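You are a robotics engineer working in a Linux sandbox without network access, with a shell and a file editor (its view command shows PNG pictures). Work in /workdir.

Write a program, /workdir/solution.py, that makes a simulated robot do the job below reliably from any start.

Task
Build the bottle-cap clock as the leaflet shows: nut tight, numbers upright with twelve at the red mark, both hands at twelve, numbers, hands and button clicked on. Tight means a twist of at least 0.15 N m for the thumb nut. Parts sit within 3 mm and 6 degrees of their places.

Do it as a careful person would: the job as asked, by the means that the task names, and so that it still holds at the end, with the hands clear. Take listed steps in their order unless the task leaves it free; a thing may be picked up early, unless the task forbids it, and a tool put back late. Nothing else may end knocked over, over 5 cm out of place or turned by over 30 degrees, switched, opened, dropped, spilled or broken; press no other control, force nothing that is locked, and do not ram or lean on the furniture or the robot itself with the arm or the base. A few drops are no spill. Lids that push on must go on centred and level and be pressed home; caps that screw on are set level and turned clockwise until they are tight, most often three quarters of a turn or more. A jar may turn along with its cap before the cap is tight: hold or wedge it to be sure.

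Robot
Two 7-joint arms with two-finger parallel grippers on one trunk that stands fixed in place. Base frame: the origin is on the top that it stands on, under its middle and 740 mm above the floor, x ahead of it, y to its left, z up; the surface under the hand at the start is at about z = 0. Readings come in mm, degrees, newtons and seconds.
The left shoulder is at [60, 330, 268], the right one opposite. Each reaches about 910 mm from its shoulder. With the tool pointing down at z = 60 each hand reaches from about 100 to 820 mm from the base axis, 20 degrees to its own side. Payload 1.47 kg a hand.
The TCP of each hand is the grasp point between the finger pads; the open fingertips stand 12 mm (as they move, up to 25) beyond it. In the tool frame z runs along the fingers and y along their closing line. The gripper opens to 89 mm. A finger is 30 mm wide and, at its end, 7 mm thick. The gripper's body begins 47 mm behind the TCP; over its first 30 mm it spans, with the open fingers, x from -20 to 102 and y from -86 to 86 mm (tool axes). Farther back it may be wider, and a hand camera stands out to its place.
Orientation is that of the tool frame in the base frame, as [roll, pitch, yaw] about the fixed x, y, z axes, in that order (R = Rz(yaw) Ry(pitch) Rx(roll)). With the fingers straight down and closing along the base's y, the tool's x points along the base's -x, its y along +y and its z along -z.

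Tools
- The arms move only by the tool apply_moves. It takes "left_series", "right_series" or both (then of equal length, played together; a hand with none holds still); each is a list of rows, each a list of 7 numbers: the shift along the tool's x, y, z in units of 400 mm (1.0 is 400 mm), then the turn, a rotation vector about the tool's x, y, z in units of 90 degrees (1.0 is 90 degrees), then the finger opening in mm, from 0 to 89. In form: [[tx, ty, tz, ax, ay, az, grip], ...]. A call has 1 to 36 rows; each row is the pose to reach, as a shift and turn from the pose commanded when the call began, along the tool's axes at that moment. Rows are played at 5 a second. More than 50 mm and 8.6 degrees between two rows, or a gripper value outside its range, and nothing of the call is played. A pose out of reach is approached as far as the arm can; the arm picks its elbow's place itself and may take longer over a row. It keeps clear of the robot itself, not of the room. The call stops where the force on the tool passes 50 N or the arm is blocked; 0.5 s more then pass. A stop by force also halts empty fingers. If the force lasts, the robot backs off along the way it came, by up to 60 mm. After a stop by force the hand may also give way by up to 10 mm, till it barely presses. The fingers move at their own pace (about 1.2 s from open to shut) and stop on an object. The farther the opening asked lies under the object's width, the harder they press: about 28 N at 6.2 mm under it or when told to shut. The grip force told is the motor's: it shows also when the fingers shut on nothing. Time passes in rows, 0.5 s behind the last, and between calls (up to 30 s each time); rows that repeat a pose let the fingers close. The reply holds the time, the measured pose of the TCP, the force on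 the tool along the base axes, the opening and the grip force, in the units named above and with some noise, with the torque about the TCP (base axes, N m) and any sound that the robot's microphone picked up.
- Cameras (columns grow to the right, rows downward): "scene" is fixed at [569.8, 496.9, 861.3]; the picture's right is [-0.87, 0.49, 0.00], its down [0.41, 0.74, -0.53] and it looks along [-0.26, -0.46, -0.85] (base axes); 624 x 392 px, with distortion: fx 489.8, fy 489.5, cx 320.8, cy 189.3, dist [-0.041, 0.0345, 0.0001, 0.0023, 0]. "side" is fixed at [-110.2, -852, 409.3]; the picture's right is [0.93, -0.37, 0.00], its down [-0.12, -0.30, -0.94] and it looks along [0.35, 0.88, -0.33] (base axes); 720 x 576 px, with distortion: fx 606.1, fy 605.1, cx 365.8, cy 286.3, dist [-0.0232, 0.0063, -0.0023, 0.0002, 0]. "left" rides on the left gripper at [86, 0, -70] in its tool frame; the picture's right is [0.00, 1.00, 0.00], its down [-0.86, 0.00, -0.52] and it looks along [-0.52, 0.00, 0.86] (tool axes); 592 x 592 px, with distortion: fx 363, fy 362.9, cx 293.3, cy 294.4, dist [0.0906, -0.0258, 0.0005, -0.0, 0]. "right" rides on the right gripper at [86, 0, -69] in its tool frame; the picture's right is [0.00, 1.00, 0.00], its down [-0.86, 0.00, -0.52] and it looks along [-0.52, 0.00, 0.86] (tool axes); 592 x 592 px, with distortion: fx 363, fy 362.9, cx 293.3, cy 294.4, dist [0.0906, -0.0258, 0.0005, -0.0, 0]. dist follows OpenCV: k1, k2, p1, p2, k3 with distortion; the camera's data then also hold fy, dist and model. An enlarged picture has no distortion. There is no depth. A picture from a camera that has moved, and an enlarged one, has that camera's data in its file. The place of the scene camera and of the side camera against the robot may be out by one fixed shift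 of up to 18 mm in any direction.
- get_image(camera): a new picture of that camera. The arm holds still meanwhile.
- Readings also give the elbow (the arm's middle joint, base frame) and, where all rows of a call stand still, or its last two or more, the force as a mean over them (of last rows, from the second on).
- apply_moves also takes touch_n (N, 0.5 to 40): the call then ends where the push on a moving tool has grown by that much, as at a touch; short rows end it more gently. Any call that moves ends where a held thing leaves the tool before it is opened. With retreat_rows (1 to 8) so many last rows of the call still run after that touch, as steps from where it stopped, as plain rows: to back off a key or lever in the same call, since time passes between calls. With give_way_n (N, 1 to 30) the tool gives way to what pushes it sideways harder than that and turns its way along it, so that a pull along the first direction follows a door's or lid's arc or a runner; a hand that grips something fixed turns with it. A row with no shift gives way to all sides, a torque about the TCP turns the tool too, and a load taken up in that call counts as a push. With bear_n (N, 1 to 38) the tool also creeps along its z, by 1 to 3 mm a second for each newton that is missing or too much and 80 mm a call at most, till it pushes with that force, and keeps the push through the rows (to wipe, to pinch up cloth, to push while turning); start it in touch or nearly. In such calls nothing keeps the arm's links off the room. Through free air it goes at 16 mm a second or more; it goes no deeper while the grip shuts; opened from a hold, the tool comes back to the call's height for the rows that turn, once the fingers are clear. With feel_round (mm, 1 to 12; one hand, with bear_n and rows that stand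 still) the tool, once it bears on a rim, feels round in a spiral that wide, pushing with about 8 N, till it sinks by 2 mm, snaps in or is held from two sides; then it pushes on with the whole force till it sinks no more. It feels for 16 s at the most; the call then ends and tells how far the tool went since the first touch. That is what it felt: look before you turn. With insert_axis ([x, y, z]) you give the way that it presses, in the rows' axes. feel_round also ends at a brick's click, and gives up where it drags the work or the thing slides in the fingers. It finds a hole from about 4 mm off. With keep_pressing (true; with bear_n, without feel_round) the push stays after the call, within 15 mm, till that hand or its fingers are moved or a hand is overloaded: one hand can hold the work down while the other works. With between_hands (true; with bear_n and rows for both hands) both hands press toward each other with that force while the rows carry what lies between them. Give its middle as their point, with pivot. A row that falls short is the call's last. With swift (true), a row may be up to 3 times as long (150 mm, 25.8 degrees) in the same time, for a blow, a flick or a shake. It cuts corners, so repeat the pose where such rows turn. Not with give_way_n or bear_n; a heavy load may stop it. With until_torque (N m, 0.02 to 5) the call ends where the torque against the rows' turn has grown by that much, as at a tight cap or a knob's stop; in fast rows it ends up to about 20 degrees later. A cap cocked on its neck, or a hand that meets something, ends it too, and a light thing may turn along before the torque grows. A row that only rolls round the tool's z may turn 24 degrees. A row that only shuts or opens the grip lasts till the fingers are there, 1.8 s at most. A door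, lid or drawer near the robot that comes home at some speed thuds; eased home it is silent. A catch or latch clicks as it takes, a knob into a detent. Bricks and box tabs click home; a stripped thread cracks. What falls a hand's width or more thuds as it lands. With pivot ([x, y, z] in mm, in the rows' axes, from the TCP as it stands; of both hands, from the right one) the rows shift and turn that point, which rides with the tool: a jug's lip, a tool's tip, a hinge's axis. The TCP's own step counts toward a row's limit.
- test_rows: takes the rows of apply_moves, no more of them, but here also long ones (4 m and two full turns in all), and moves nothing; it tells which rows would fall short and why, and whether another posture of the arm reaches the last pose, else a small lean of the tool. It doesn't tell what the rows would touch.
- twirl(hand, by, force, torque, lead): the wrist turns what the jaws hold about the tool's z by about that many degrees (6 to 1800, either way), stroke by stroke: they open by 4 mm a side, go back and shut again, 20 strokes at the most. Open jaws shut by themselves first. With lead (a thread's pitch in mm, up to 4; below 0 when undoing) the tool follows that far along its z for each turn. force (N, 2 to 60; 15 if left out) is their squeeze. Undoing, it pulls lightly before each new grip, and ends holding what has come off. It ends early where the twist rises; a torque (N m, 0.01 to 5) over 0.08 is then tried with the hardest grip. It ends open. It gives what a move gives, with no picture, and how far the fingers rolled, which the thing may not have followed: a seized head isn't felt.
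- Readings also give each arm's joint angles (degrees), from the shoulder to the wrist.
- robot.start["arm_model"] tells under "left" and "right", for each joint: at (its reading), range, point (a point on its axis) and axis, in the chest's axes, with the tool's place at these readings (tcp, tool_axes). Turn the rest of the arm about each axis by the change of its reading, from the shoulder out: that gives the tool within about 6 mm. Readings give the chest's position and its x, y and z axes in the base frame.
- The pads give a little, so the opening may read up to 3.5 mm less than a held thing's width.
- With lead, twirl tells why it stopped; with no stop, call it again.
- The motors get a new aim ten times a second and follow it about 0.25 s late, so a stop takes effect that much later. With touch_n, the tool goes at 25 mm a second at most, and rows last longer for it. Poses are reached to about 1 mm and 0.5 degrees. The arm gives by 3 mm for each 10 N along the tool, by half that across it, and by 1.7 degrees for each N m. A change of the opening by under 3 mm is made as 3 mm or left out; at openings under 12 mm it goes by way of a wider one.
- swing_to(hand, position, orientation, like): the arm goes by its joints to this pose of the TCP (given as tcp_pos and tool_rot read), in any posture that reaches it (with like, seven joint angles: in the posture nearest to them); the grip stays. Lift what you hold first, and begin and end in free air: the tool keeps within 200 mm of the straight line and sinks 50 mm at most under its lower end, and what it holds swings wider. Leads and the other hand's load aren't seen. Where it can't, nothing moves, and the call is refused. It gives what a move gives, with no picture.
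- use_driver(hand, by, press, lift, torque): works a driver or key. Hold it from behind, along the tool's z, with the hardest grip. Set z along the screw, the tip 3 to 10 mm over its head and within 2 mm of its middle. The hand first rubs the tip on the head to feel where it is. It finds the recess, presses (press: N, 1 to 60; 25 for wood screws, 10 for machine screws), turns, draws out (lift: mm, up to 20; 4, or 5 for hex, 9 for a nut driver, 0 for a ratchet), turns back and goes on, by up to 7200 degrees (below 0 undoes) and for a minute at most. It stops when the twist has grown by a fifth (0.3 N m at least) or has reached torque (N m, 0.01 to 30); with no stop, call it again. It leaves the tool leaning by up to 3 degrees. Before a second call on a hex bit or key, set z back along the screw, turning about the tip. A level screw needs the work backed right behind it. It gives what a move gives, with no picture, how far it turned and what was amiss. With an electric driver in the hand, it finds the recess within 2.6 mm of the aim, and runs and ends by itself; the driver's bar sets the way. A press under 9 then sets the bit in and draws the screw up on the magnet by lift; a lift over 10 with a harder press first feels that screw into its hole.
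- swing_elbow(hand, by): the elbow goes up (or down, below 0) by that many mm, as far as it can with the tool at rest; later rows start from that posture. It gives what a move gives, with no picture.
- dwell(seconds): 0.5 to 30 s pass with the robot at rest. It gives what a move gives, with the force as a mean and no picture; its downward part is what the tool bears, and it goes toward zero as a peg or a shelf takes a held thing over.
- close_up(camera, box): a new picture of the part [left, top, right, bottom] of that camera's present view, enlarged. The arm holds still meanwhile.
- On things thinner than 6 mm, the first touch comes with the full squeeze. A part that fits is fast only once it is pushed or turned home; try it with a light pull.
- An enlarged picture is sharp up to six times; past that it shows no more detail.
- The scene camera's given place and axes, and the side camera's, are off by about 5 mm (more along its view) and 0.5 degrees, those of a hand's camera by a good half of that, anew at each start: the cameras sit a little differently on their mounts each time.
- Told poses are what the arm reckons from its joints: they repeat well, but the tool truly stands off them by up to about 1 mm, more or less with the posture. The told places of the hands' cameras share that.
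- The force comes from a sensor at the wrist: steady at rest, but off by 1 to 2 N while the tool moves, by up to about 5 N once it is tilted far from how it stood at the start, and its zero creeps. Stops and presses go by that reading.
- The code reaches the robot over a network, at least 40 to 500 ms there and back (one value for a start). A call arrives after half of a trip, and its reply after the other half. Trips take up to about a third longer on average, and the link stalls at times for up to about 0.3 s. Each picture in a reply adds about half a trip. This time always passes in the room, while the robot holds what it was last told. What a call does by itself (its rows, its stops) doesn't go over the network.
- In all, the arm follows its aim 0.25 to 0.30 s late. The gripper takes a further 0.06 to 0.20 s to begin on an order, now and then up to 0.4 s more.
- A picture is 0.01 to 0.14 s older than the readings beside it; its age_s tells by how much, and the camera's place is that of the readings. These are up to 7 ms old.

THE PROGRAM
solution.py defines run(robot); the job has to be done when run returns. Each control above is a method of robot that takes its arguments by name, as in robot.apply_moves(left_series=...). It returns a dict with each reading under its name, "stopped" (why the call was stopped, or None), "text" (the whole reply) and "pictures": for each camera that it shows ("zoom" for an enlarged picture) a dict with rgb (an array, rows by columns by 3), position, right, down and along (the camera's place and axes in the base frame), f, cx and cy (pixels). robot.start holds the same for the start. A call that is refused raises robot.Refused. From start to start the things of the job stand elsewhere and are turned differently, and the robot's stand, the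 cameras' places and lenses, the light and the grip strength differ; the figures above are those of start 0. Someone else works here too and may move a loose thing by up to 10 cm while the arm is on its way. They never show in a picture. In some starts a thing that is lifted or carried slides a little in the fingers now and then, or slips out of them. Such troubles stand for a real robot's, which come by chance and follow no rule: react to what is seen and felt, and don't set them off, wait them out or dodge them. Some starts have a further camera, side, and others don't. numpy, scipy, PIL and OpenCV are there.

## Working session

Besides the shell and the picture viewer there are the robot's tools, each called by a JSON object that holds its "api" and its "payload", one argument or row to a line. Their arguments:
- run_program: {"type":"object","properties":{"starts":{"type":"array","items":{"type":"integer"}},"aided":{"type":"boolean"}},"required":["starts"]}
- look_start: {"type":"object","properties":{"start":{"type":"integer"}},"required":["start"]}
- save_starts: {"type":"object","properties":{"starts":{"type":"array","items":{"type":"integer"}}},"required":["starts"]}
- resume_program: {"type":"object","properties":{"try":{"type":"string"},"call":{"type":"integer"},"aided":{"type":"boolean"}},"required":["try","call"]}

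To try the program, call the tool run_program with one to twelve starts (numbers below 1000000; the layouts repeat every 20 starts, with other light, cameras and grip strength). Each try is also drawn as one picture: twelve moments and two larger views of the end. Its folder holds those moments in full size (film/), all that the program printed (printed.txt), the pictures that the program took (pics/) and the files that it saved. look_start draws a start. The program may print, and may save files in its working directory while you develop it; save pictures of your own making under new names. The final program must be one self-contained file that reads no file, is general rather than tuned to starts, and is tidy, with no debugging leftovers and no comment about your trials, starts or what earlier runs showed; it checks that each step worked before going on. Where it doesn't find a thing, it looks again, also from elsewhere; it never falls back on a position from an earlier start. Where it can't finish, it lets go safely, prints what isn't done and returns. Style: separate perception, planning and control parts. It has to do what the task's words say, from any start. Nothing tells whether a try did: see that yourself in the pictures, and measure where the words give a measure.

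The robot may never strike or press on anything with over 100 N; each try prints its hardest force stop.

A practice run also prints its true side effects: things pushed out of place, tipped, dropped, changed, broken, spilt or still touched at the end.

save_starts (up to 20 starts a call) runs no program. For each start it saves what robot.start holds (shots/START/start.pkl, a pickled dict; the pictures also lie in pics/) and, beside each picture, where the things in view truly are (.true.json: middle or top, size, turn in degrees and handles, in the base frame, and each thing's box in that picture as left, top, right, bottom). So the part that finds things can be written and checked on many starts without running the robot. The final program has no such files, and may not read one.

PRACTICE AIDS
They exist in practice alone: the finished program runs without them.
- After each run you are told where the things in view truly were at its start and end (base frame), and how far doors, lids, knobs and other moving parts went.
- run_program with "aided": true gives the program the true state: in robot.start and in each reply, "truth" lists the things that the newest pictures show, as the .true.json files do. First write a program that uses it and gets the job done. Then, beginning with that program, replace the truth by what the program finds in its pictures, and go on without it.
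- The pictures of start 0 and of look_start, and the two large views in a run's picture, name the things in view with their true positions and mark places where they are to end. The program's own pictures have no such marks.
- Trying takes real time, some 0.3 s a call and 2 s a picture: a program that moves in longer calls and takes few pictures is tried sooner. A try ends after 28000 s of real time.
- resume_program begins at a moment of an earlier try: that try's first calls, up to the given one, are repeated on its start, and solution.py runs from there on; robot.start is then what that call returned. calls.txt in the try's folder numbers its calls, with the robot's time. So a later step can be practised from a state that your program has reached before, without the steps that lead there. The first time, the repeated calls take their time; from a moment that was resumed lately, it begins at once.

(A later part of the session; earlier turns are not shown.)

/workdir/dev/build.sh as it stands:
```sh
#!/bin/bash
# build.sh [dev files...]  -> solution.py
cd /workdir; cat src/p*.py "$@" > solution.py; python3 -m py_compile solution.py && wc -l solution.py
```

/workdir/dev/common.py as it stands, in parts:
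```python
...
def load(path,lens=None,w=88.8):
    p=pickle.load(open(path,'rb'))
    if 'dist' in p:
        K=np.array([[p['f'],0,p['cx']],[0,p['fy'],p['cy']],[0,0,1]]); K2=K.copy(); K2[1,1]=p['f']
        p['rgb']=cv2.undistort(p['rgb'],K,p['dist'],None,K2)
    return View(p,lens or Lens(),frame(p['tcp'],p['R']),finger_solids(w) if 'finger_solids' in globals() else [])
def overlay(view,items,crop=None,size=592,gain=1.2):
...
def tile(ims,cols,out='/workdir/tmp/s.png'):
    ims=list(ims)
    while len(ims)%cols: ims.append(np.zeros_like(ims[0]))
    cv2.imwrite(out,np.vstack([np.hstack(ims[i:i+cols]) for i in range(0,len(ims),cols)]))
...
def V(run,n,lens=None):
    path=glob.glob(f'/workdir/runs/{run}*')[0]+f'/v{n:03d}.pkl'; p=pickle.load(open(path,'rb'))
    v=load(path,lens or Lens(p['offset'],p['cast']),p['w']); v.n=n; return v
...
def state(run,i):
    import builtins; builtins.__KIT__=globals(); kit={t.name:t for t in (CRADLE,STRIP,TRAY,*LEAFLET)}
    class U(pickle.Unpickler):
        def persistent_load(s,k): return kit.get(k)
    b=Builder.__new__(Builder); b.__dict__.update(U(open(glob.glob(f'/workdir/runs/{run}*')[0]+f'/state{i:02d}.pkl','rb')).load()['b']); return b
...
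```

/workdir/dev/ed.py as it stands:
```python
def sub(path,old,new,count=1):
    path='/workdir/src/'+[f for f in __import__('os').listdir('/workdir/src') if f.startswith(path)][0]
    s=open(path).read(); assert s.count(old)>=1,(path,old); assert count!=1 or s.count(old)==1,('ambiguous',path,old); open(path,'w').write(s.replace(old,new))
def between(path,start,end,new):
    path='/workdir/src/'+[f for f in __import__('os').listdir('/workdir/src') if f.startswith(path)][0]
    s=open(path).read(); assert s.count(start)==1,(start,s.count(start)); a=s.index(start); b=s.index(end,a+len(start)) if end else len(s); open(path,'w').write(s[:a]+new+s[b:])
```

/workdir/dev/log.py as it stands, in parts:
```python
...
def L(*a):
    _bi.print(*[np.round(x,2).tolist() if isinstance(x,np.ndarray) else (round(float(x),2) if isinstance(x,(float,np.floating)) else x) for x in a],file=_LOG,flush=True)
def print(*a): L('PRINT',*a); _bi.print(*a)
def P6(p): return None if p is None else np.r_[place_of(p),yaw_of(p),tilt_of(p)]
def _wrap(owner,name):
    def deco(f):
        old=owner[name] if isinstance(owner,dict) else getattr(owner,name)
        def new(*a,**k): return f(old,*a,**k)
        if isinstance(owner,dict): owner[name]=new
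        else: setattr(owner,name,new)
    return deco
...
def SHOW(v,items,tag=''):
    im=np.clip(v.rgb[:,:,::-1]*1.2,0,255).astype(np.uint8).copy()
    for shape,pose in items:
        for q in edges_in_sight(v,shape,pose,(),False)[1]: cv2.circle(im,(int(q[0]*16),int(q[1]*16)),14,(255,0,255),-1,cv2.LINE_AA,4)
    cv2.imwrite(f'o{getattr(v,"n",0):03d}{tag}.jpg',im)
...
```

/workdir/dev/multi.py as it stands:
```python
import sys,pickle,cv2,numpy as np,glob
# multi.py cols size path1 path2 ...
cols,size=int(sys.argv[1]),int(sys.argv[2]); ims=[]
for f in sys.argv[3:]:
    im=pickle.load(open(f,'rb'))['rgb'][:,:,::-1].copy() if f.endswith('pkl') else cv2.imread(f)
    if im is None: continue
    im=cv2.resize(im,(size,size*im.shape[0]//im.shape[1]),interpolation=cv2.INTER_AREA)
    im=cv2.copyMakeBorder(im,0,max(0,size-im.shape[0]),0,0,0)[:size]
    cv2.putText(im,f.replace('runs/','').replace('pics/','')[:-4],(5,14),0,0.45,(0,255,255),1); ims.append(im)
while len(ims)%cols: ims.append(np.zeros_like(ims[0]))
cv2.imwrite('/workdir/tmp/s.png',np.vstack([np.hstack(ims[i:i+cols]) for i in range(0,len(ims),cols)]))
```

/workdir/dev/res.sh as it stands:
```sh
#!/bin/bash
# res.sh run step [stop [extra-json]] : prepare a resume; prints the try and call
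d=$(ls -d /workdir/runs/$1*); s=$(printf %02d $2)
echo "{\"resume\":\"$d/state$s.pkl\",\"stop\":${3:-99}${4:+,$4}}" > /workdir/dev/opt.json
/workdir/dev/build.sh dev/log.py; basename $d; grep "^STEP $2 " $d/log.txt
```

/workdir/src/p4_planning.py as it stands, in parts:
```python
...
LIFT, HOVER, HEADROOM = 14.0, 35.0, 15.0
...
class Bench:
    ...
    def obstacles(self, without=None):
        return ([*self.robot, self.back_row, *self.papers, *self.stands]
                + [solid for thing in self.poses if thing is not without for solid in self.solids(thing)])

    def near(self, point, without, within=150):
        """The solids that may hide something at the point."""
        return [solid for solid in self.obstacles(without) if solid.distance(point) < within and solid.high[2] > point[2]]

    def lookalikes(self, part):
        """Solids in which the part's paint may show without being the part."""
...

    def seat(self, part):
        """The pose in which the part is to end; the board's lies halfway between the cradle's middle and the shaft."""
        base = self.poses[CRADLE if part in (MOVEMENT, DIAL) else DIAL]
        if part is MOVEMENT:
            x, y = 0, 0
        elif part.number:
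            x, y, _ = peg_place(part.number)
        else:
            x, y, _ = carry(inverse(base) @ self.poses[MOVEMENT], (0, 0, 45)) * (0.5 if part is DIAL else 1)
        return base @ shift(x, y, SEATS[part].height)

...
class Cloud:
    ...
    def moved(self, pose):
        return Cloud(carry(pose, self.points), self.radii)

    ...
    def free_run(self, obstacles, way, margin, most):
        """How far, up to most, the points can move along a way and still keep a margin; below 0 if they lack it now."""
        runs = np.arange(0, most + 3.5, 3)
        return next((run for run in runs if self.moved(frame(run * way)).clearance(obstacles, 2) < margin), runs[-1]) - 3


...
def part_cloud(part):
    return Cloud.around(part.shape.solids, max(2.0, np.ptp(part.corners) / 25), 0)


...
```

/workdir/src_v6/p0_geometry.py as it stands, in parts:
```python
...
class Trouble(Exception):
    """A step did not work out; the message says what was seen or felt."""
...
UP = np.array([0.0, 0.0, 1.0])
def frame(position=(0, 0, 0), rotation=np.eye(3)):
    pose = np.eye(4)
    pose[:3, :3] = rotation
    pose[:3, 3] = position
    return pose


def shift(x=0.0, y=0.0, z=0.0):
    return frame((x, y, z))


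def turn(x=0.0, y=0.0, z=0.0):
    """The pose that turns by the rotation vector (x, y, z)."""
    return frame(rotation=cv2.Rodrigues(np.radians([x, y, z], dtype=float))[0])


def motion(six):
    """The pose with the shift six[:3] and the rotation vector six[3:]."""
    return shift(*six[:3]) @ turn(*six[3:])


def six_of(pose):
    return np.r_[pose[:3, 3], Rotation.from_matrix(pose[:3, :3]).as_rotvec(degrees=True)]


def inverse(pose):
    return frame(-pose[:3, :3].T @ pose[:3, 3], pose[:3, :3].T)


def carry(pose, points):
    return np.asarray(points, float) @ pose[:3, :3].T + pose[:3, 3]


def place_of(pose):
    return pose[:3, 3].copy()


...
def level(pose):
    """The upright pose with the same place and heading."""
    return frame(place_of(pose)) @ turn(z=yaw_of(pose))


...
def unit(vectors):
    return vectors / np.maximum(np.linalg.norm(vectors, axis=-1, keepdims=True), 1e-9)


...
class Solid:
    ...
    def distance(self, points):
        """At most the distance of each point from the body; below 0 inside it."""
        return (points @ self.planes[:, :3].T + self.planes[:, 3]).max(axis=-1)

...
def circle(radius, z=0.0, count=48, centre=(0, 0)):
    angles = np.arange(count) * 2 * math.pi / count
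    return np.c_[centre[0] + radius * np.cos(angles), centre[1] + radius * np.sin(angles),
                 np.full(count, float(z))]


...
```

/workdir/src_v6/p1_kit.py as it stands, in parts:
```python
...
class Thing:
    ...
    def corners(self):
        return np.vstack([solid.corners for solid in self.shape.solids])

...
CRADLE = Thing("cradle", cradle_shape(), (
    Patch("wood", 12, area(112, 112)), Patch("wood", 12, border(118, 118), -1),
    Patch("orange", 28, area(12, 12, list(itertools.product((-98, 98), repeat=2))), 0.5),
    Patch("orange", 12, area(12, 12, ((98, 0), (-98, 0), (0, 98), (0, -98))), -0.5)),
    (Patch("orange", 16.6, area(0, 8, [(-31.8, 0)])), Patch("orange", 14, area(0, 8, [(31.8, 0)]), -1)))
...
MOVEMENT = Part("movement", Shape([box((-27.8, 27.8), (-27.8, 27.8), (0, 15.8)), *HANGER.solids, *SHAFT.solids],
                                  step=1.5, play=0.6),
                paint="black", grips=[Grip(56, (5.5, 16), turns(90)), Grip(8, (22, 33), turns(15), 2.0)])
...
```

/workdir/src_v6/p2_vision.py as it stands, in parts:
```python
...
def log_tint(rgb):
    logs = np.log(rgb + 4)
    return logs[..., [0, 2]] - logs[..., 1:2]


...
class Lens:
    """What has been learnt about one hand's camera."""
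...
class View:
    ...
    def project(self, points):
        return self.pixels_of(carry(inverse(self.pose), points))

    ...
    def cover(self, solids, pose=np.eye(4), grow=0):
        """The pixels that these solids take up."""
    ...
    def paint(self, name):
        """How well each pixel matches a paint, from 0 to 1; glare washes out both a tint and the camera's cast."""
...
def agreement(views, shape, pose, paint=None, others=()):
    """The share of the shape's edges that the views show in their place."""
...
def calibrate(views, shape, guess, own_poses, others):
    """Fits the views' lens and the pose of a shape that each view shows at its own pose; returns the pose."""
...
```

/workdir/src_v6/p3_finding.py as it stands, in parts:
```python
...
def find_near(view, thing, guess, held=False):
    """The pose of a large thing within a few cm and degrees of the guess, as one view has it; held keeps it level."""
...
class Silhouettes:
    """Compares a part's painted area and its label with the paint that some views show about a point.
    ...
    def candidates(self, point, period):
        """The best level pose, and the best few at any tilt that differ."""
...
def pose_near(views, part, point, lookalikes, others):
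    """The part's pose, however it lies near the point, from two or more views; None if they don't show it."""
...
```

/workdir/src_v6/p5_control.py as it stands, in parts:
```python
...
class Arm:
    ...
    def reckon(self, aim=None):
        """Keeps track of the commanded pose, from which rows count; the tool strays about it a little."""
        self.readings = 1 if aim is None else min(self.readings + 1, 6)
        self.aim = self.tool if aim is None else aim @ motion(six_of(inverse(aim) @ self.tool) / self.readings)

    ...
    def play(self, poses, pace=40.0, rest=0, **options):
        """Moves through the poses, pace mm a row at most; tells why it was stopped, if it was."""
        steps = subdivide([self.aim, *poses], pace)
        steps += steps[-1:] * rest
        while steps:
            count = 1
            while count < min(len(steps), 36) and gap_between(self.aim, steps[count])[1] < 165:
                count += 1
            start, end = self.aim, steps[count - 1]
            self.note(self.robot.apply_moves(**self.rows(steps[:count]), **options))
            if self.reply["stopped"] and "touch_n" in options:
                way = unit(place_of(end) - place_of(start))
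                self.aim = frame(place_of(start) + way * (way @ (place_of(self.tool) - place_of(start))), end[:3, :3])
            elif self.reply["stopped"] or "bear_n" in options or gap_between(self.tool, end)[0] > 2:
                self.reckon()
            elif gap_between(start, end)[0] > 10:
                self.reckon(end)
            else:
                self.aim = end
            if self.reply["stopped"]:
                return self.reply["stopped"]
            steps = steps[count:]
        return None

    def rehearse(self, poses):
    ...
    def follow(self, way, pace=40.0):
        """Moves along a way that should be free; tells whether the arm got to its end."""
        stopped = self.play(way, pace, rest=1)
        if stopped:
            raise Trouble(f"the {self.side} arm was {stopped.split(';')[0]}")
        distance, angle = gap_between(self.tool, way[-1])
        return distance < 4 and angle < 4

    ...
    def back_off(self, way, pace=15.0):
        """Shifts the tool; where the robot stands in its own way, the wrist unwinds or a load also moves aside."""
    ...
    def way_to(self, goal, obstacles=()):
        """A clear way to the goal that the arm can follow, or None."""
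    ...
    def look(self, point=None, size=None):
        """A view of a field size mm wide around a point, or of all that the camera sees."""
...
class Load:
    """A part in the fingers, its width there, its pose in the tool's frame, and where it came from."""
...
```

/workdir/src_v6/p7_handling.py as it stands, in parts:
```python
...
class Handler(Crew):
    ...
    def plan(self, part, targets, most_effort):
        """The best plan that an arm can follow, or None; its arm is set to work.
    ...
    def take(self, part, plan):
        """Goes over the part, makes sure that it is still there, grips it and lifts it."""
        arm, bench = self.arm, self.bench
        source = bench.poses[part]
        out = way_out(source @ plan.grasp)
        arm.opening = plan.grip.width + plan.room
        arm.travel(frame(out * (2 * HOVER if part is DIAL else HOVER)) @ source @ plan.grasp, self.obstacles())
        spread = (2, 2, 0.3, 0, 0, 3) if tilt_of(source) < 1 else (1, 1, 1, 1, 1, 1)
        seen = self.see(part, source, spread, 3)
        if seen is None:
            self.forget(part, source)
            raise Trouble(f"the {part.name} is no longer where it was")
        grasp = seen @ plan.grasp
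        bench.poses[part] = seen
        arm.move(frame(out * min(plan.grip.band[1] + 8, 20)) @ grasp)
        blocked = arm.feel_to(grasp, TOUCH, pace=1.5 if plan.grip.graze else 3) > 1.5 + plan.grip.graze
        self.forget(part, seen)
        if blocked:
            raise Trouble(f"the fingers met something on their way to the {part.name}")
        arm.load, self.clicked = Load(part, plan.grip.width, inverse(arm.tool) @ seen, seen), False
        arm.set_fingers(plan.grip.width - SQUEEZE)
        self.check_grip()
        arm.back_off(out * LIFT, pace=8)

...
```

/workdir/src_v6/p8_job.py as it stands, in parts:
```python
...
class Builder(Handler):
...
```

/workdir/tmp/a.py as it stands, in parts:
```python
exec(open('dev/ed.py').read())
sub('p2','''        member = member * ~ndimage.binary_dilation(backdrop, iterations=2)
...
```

```bash
cd /workdir && cat > tmp/exp.py <<'E'

@_wrap(Builder,'steps')
def _(old,self):
    def go():
        arm=self.arm; b=self.bench
        b.poses[CRADLE]=frame((344.15,50.67,0))@turn(z=-0.64)
        seen=frame((164.33,322.48,0.23+13.5))@turn(z=-29.76)
        arm.lens.offset=motion([4.3,-0.17,-0.98,-0.41,-0.24,0.69])
        arm.load=Load(MOVEMENT,8,inverse(arm.tool)@seen,seen); arm.opening=0
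        v=arm.look(); SHOW(v,[(MOVEMENT.shape,arm.tool@arm.load.hold)])
        way=arm.way_to(shift(z=19)@b.seat(MOVEMENT)@inverse(arm.load.hold),self.obstacles())
        L('WAY',[P6(p).round().tolist() for p in way])
        for part in (way[:1],way[1:3],way[3:6],way[6:]):
            arm.follow(part); L(arm.angles); v=arm.look(); SHOW(v,[(MOVEMENT.shape,arm.tool@arm.load.hold)])
    yield go
Builder.stand_clear=lambda self:None
E
dev/res.sh 046_start114 1 2 '"sync":"left"'; dev/build.sh dev/log.py tmp/exp.py
```

```text
2876 solution.py
046_start114
STEP 1 movement after call 18 real 19
2892 solution.py
```

{"api": "resume_program", "payload": {
  "try": "046_start114",
  "call": 56
}}

```text
start 114: the program ran to its end; ended at 106 s after 11 calls; force stops 0; side effects: clock movement is still touched; picture: runs/048_start114/film.png
truly, at the start (base frame, mm): clock movement middle [175.0, 318.0, 29.0], turned -119.0 degrees; clock face board middle [433.0, 294.0, 42.0], turned -74.0 degrees; steel washer middle [457.0, -120.0, 21.0], turned -88.0 degrees; number cap middle [252.0, -161.0, 26.0], turned -102.0 degrees; number cap middle [231.0, -208.0, 26.0], turned -139.0 degrees; number cap middle [210.0, -256.0, 26.0], turned -109.0 degrees; number cap middle [189.0, -303.0, 26.0], turned -84.0 degrees; number cap middle [300.0, -182.0, 26.0], turned -124.0 degrees; number cap middle [278.0, -230.0, 26.0], turned -96.0 degrees; number cap middle [257.0, -277.0, 26.0], turned -146.0 degrees; number cap middle [236.0, -325.0, 26.0], turned -106.0 degrees; number cap middle [347.0, -203.0, 26.0], turned -129.0 degrees; number cap middle [326.0, -251.0, 26.0], turned -90.0 degrees; number cap middle [305.0, -298.0, 26.0], turned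 -120.0 degrees; number cap middle [284.0, -346.0, 26.0], turned -79.0 degrees; thumb nut middle [496.0, -136.0, 15.0], turned 167.0 degrees
truly, at the end (base frame, mm): clock movement middle [352.0, 48.0, 64.0], turned -90.0 degrees; clock face board middle [433.0, 294.0, 42.0], turned -74.0 degrees; steel washer middle [457.0, -120.0, 21.0], turned -88.0 degrees; number cap middle [252.0, -161.0, 26.0], turned -102.0 degrees; number cap middle [231.0, -208.0, 26.0], turned -139.0 degrees; number cap middle [210.0, -256.0, 26.0], turned -109.0 degrees; number cap middle [189.0, -303.0, 26.0], turned -84.0 degrees; number cap middle [300.0, -182.0, 26.0], turned -124.0 degrees; number cap middle [278.0, -230.0, 26.0], turned -96.0 degrees; number cap middle [257.0, -277.0, 26.0], turned -146.0 degrees; number cap middle [236.0, -325.0, 26.0], turned -106.0 degrees; number cap middle [347.0, -203.0, 26.0], turned -129.0 degrees; number cap middle [326.0, -251.0, 26.0], turned -90.0 degrees; number cap middle [305.0, -298.0, 26.0], turned -120.0 degrees; number cap middle [284.0, -346.0, 26.0], turned -79.0 degrees; thumb nut middle [496.0, -136.0, 15.0], turned 167.0 degrees
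Not fitted: movement, board, washer, nut, cap 12, cap 3, cap 6, cap 9, cap 1, cap 4, cap 7, cap 10, cap 2, cap 5, cap 8, cap 11, hour hand, minute hand, button.
```

```bash
cd /workdir && cat runs/048*/log.txt | cut -c1-420; cd runs/048*; python3 ../../dev/multi.py 3 480 o00[1-5].jpg
```

```text
    l #19 98.7 [169.5, 321.2, 60.2, -14.8, 30.0] w 7.1 F [-0.3, -0.5, 0.2]
    r #19 98.7 [135.6, -610.4, 330.1, -75.0, 0.1] w 88.7 F [-0.1, -0.1, -0.2]
    view 1 l #20
WAY [[170.0, 321.0, 97.0, -15.0, 150.0], [193.0, 312.0, 97.0, -12.0, 151.0], [215.0, 299.0, 77.0, -10.0, 153.0], [237.0, 285.0, 77.0, -7.0, 154.0], [257.0, 267.0, 97.0, -5.0, 155.0], [276.0, 247.0, 97.0, -3.0, 155.0], [293.0, 225.0, 97.0, -0.0, 155.0], [308.0, 201.0, 97.0, 2.0, 155.0], [321.0, 174.0, 97.0, 4.0, 155.0], [332.0, 146.0, 97.0, 7.0, 154.0], [340.0, 116.0, 97.0, 9.0, 153.0], [346.0, 85.0, 97.0, 12.0, 151.0
    l #22 100.6 [170.0, 321.1, 98.1, -14.8, 30.0] w 7.1 F [0.1, -0.6, 0.0]
[25.2, -37.6, -17.6, 170.7, -11.3, 76.5, 4.8]
    view 2 l #23
    l #24 102.0 [215.7, 299.9, 76.8, -9.7, 27.1] w 7.1 F [-0.5, -0.5, 0.2]
[27.7, -23.7, -17.9, 165.7, -7.3, 64.4, 7.8]
    view 3 l #25
    l #26 103.6 [276.0, 247.0, 97.7, -2.4, 25.0] w 7.1 F [-0.9, -0.1, 0.0]
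[31.7, -13.8, -15.6, 153.3, 2.2, 64.4, 13.4]
    view 4 l #27
    l #28 106.2 [349.0, 51.1, 77.6, 14.2, 30.0] w 7.1 F [-1.6, 0.1, -0.1]
[39.0, 16.1, -6.3, 123.8, 25.7, 64.4, 30.6]
    view 5 l #29
PRINT Not fitted: movement, board, washer, nut, cap 12, cap 3, cap 6, cap 9, cap 1, cap 4, cap 7, cap 10, cap 2, cap 5, cap 8, cap 11, hour hand, minute hand, button.
real 26.58 calls 29 views 5
```

View /workdir/tmp/s.png

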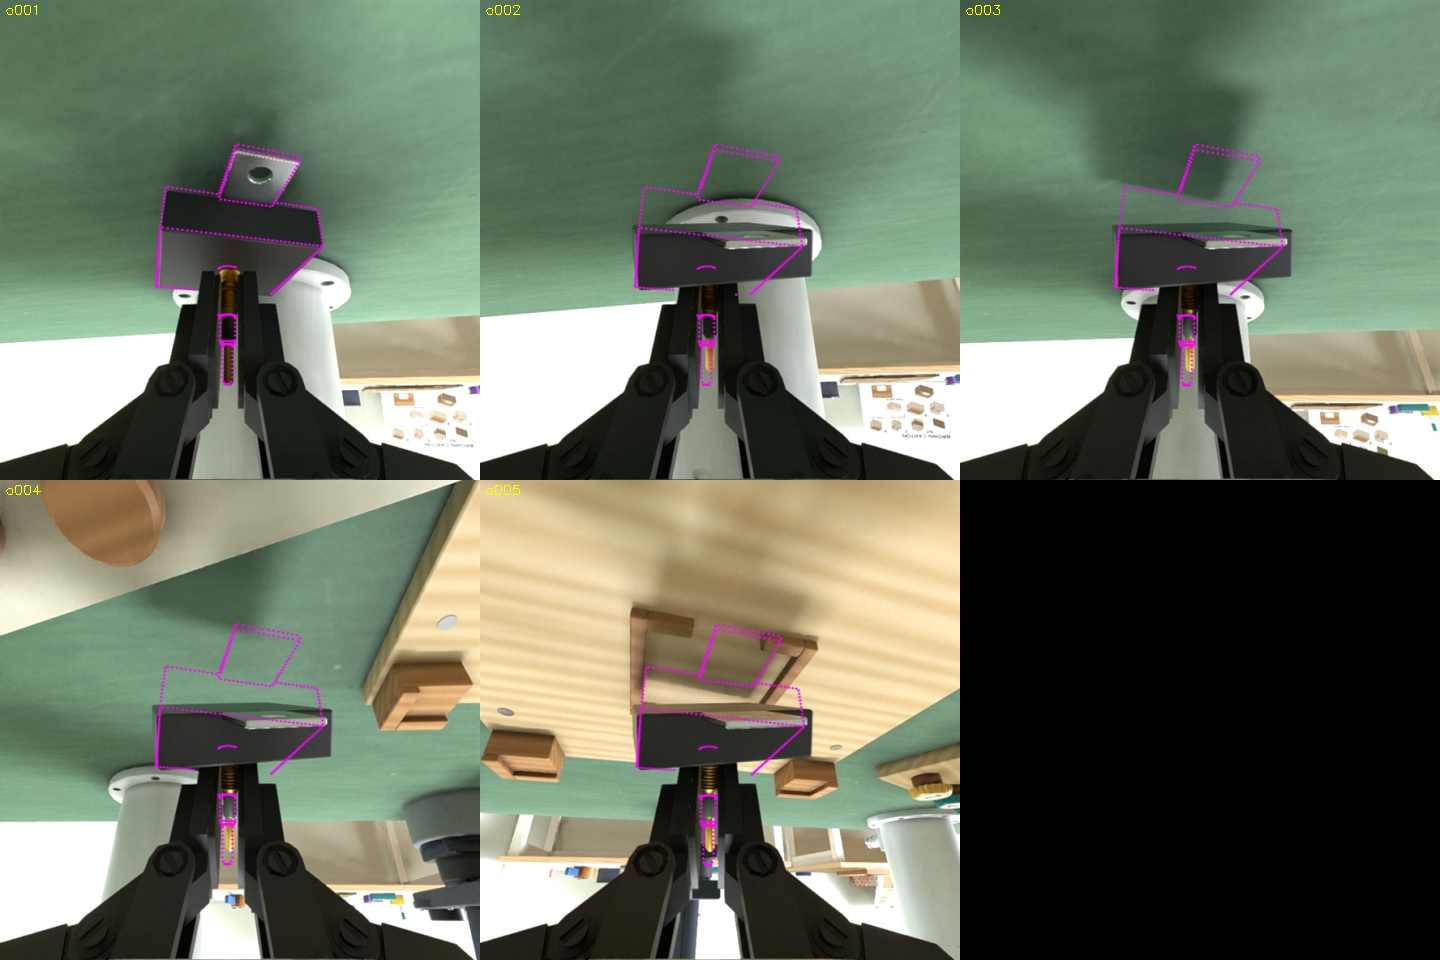

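```bash
cd /workdir && cat > tmp/t2.py <<'E'
exec(open('/workdir/dev/common.py').read())
ims=[]
for run,n in (('048',1),('048',2),('048',4),('046_start114',14),('046_start114',11),('046_start114',13)):
    v=V(run,n); im=np.clip(v.rgb[:,:,::-1],0,255).astype(np.uint8).copy()
    for r,z in ((63,0),(63,10),(45,10),(45,60),(45,120),(45,180)):
        for q in v.project(circle(r,z,72,(60,330))): cv2.circle(im,(int(q[0]*16),int(q[1]*16)),14,(255,0,255),-1,cv2.LINE_AA,4)
    ims.append(im)
tile(ims,3)
E
python3 tmp/t2.py
```

```text
(no output)
```

View /workdir/tmp/s.png

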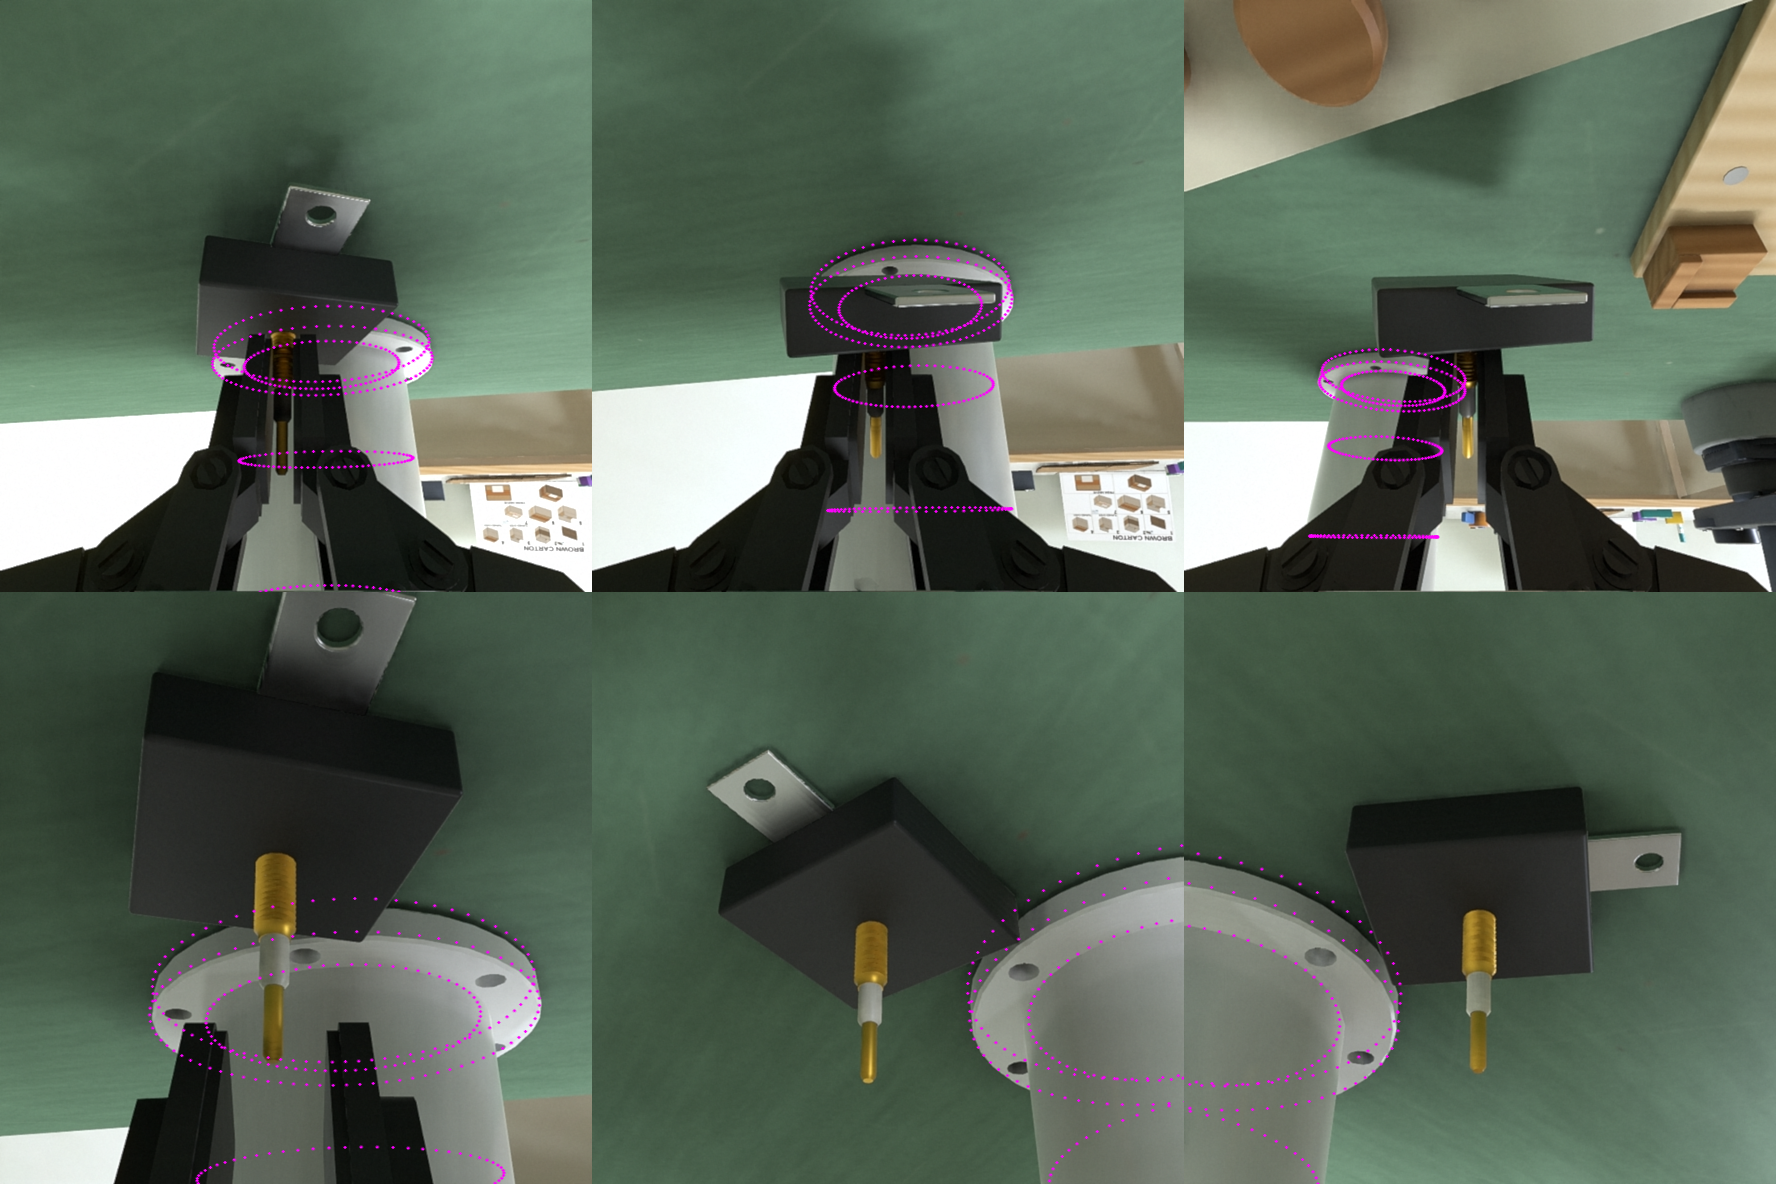

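```bash
cd /workdir && python3 - <<'E'
exec(open('dev/ed.py').read())
sub('p4','''    def seat(self, part):
''','''    def way_off_robot(self, part, pose):
        """A level shift that takes a part away from a column of the robot, if it stands right beside one."""
        cloud = part_cloud(part).moved(shift(z=2) @ pose)
        column = min(self.robot, key=lambda solid: solid.distance(cloud.points).min())
        away = unit((place_of(pose) - column.corners.mean(axis=0)) * (1, 1, 0))
        wanted = 25 - column.distance(cloud.points).min()
        others = [solid for solid in self.obstacles(part) if solid is not column]
        return away * (wanted > 0 and max(0, cloud.free_run(others, away, 1, wanted + 3)))

    def seat(self, part):
''')
sub('p7','''        arm.load, self.clicked = Load(part, plan.grip.width, inverse(arm.tool) @ seen, seen), False
''','''        aside = bench.way_off_robot(part, seen)
        arm.load, self.clicked = Load(part, plan.grip.width, inverse(arm.tool) @ seen, frame(aside) @ seen), False
''')
sub('p7','arm.back_off(out * LIFT, pace=8)','arm.back_off(out * LIFT + aside, pace=8)')
sub('p5','''        if self.reply["stopped"]:
            self.reckon()
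            raise Trouble(f"a press was stopped: {self.reply['stopped']}")
''','''        if self.reply["stopped"]:
            self.reckon()
            if self.load or "left the tool" not in self.reply["stopped"]:
                raise Trouble(f"a press was {self.reply['stopped'].split(';')[0]}")
''')
E
cd runs/046_start117; grep -n "large" log.txt | head -4; python3 ../../dev/multi.py 4 440 o006.jpg o007.jpg o008.jpg o009.jpg o010.jpg o016.jpg o017.jpg o018.jpg
```

```text
20:  large cradle [342.82, 98.1, 0.0, -0.63, 0.0]
21:  large board [387.38, 310.98, 35.0, 6.82, 0.0]
22:  large tray [191.41, -134.09, 0.0, -8.28, 0.0]
23:  large strip [433.49, -206.0, 0.0, 83.86, 0.0]
```

View /workdir/tmp/s.png

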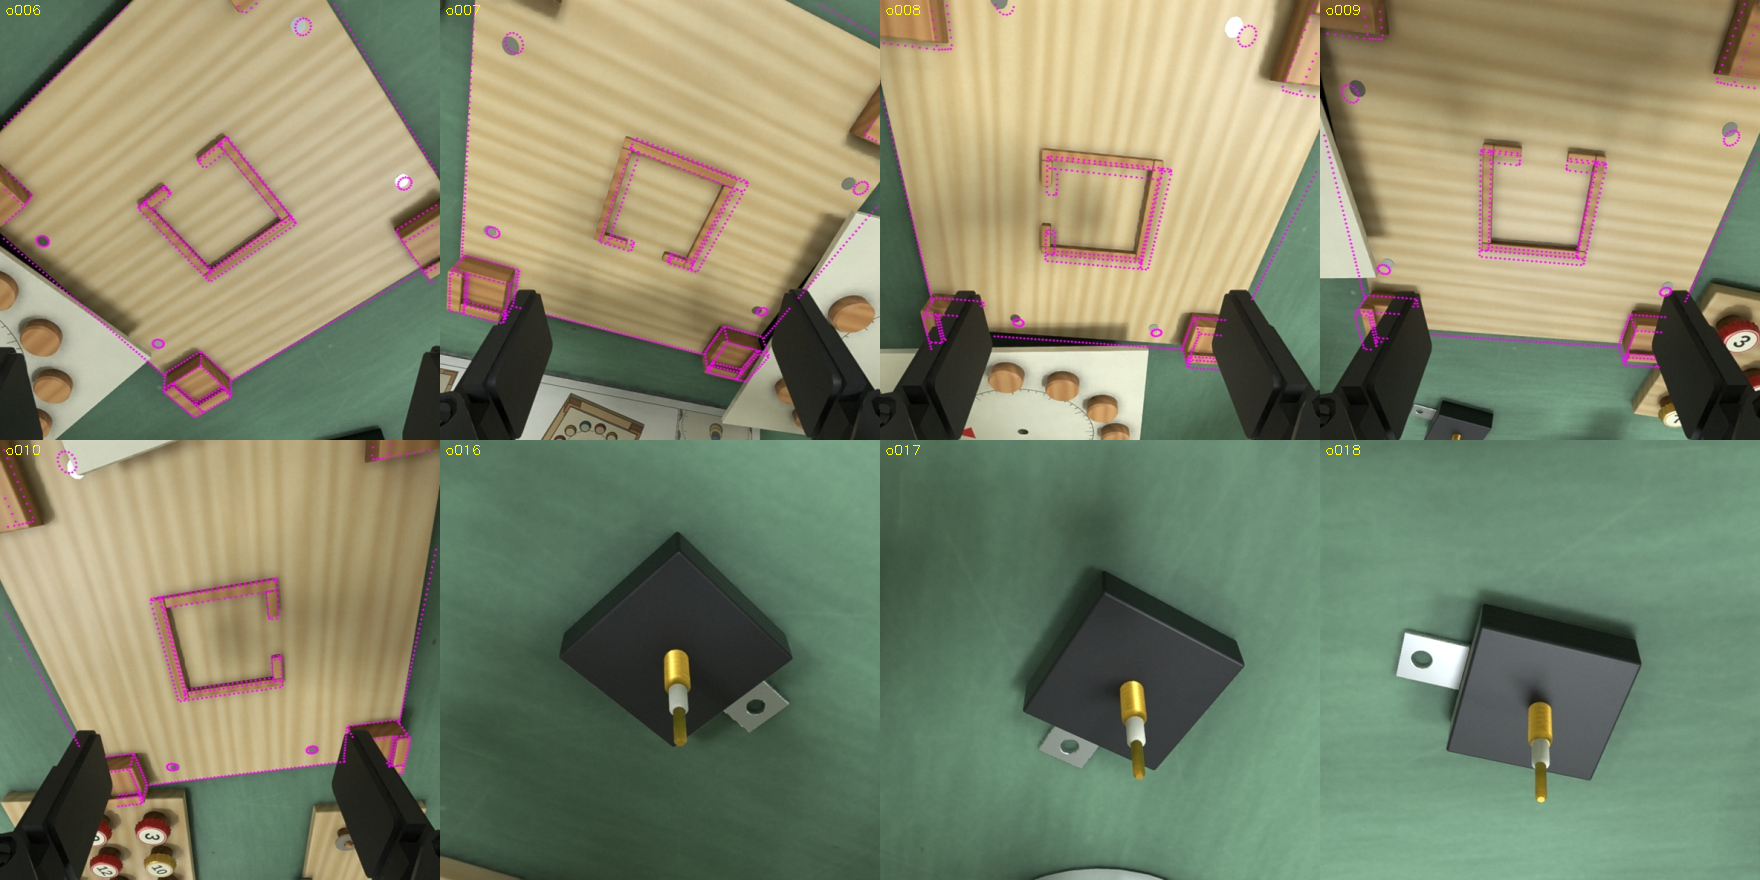

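```bash
cd /workdir && grep -n "lens" runs/046_start117/log.txt; cat > tmp/t2.py <<'E'
exec(open('/workdir/dev/common.py').read())
b=state('046_start117',1); bench=b.bench
guess=level(bench.poses[CRADLE]); print(P6(guess))
for ns in ((6,7,8,9,10),(11,12,13,14,15)):
    lens=Lens(np.eye(4),V('046_start117',6).lens.cast)
    views=[V('046_start117',n,lens) for n in ns]
    own=[find_near(v,CRADLE,guess) for v in views]
    for v,p in zip(views,own): print(v.n,P6(p),round(agreement([v],CRADLE.shape,p),2))
    pose=calibrate(views,CRADLE.shape,guess,own,[]); print(six_of(lens.offset),P6(pose),[round(agreement([v],CRADLE.shape,pose),2) for v in views])
views=[V('046_start117',n) for n in (16,17,18)]
point=np.array([91.47,157.74,4.0])
old=refine
def refine(*a):
    r=old(*a); print('   ',P6(r[0]),round(r[1],2)); return r
print(P6(pose_near(views,MOVEMENT,point,bench.lookalikes(MOVEMENT),bench.near(point-5*UP,MOVEMENT))))
E
python3 tmp/t2.py
```

```text
39:  lens [-2.95, -7.4, -3.8, -2.04, 0.01, 1.17] [-0.06, -0.02]
61:  lens [-1.93, 3.0, -7.74, -0.01, 0.27, 0.05] [-0.06, -0.02]
85:  lens [2.4, 1.63, -2.14, -0.14, -0.32, 0.06] [-0.02, -0.03]
206:  lens [-1.8, 2.77, -7.27, -0.02, 0.18, 0.18] [-0.06, -0.02]
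254:  lens [2.03, 1.22, -1.78, -0.19, -0.24, -0.02] [-0.02, -0.03]
[342.82  98.1    0.    -0.63   0.  ]
6 [343.65  99.72  -8.15  -0.14   0.45] 0.88
7 [344.08 103.95  -3.01  -1.01   2.13] 0.5
8 [340.06 104.19  -0.33  -0.06   0.9 ] 0.33
9 [340.17 104.17  -4.83   1.69   1.9 ] 0.24
10 [345.61  97.66  -8.2   -0.01   0.2 ] 0.82
[-2.95 -7.4  -3.8  -2.04  0.01  1.17] [343.13 101.85   0.    -1.57   0.56] [np.float64(0.59), np.float64(0.4), np.float64(0.21), np.float64(0.27), np.float64(0.41)]
11 [343.63  99.97  -7.98  -0.13   0.48] 0.87
12 [341.86  99.78  -3.52   0.98   1.78] 0.57
13 [337.78 103.92  -4.18   0.97   2.7 ] 0.27
14 [349.29 106.28  -3.21   2.34   0.7 ] 0.27
15 [343.95 104.21  -2.83  -1.01   2.23] 0.49
[ 4.5  -9.1  -3.85 -2.29 -1.13  0.63] [343.18 102.62   0.    -0.93   0.87] [np.float64(0.49), np.float64(0.46), np.float64(0.15), np.float64(0.26), np.float64(0.32)]
    [ 84.27 158.55   6.06  69.86   0.72] 0.29
    [ 83.98 158.43   5.68 160.26   0.75] 0.29
    [  84.3   158.59    6.11 -110.16    0.69] 0.27
    [ 84.29 158.57   6.07 -20.16   0.69] 0.26
    [ 83.53 159.2   22.04  70.58 176.19] 0.33
    [ 83.79 158.95  21.74 -19.46 177.72] 0.32
    [  83.19  159.41   22.24 -109.54  174.58] 0.32
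    [ 83.47 159.2   22.01 160.61 176.11] 0.34
    [ 81.79 158.03   7.03 160.96  21.  ] 0.24
    [  81.86  158.05    7.14 -109.37   21.02] 0.22
    [ 81.8  158.48   6.79 -20.23  21.  ] 0.2
    [ 81.76 157.79   7.1   71.61  21.22] 0.25
    [ 76.49 160.43  21.54 159.74 158.99] 0.31
    [ 76.54 160.55  21.5   69.72 159.03] 0.32
    [ 76.49 160.44  21.53 -20.25 159.  ] 0.26
    [  76.49  160.44   21.54 -110.28  158.99] 0.3
    [ 76.53 160.53  21.5   69.72 159.04] 0.32
    [ 76.49 160.43  21.53 -20.24 159.01] 0.26
    [  76.49  160.44   21.54 -110.28  158.99] 0.3
    [ 76.49 160.44  21.54 159.73 158.99] 0.32
    [ 81.76 157.78   7.1   71.61  21.21] 0.25
    [ 81.79 158.02   7.04 160.98  21.  ] 0.24
    [  81.79  158.39    6.81 -110.05   20.99] 0.21
    [ 81.8  158.49   6.79 -20.23  21.  ] 0.2
    [ 79.43 156.94   7.24  69.28  19.4 ] 0.27
    [ 79.52 156.89   7.27 159.52  19.4 ] 0.25
    [  79.34  156.98    7.22 -110.73   19.39] 0.23
    [ 79.39 156.95   7.24 -20.52  19.38] 0.25
    [ 81.22 161.86  22.17  69.45 160.6 ] 0.36
    [ 81.18 161.86  22.19 -20.45 160.58] 0.32
    [  81.28  161.83   22.19 -110.51  160.57] 0.3
    [ 80.95 161.96  22.17 159.54 160.58] 0.32
None
```

```bash
cd /workdir && cat > tmp/t2.py <<'E'
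exec(open('/workdir/dev/common.py').read())
b=state('046_start117',1); bench=b.bench
views=[V('046_start117',n) for n in (16,17,18)]
point=np.array([91.47,157.74,4.0])
S=Silhouettes(views,MOVEMENT,point,bench.lookalikes(MOVEMENT),bench.near(point-5*UP,MOVEMENT))
c=S.candidates(point,90)
for p in c: print(P6(p),S.cover(p))
true=frame((80.3,158.1,0.3))@turn(z=69.6); print(S.cover(true))
ims=[overlay(v,[(MOVEMENT.shape,c[0])]) for v in views]+[np.dstack([(v.paint('black')*255).astype(np.uint8)]*3) for v in views]
tile(ims,3)
v=views[0]
for pt in ((0,10,15.8),(27.8,20,8),(-27.8,0,8),(0,-27.8,8),(0,27.8,8)):
  for v in views:
    q=v.project(carry(true,pt)).astype(int); print(pt,v.n,v.smooth[q[1],q[0]],log_tint(v.smooth[q[1],q[0]])-v.lens.cast)
E
python3 tmp/t2.py
```

```text
[ 81.47 158.74   6.1   75.     0.  ] (np.float32(1448.8933), np.float32(3092.545))
[ 81.49 157.97   5.37 165.99  15.  ] (np.float32(1579.6172), np.float32(2868.4434))
[ 79.45 161.51  20.63  74.01 165.  ] (np.float32(1579.6172), np.float32(2868.4434))
[ 79.45 156.97   6.37  75.5   15.  ] (np.float32(1548.2777), np.float32(2944.2236))
(np.float32(1507.5874), np.float32(2988.545))
(0, 10, 15.8) 16 [34.56 36.98 35.99] [-0. -0.]
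(0, 10, 15.8) 17 [48.66 51.42 51.44] [0.01 0.02]
(0, 10, 15.8) 18 [128.79 105.12  32.43] [ 0.25 -1.08]
(27.8, 20, 8) 16 [33.09 35.38 33.57] [-0.   -0.03]
(27.8, 20, 8) 17 [71.63 65.41 15.38] [ 0.14 -1.26]
(27.8, 20, 8) 18 [60.81 75.34 64.9 ] [-0.14 -0.12]
(-27.8, 0, 8) 16 [26.6  35.78 29.08] [-0.2  -0.16]
(-27.8, 0, 8) 17 [25.63 34.68 28.42] [-0.21 -0.16]
(-27.8, 0, 8) 18 [79.13 83.22 84.34] [0.01 0.03]
(0, -27.8, 8) 16 [29.81 30.78 28.77] [ 0.03 -0.04]
(0, -27.8, 8) 17 [29.17 38.52 30.03] [-0.19 -0.2 ]
(0, -27.8, 8) 18 [17.07 22.79 17.32] [-0.18 -0.21]
(0, 27.8, 8) 16 [36.01 46.67 39.2 ] [-0.18 -0.14]
(0, 27.8, 8) 17 [51.27 53.55 54.02] [0.02 0.03]
(0, 27.8, 8) 18 [70.84 74.29 75.49] [0.01 0.04]
```

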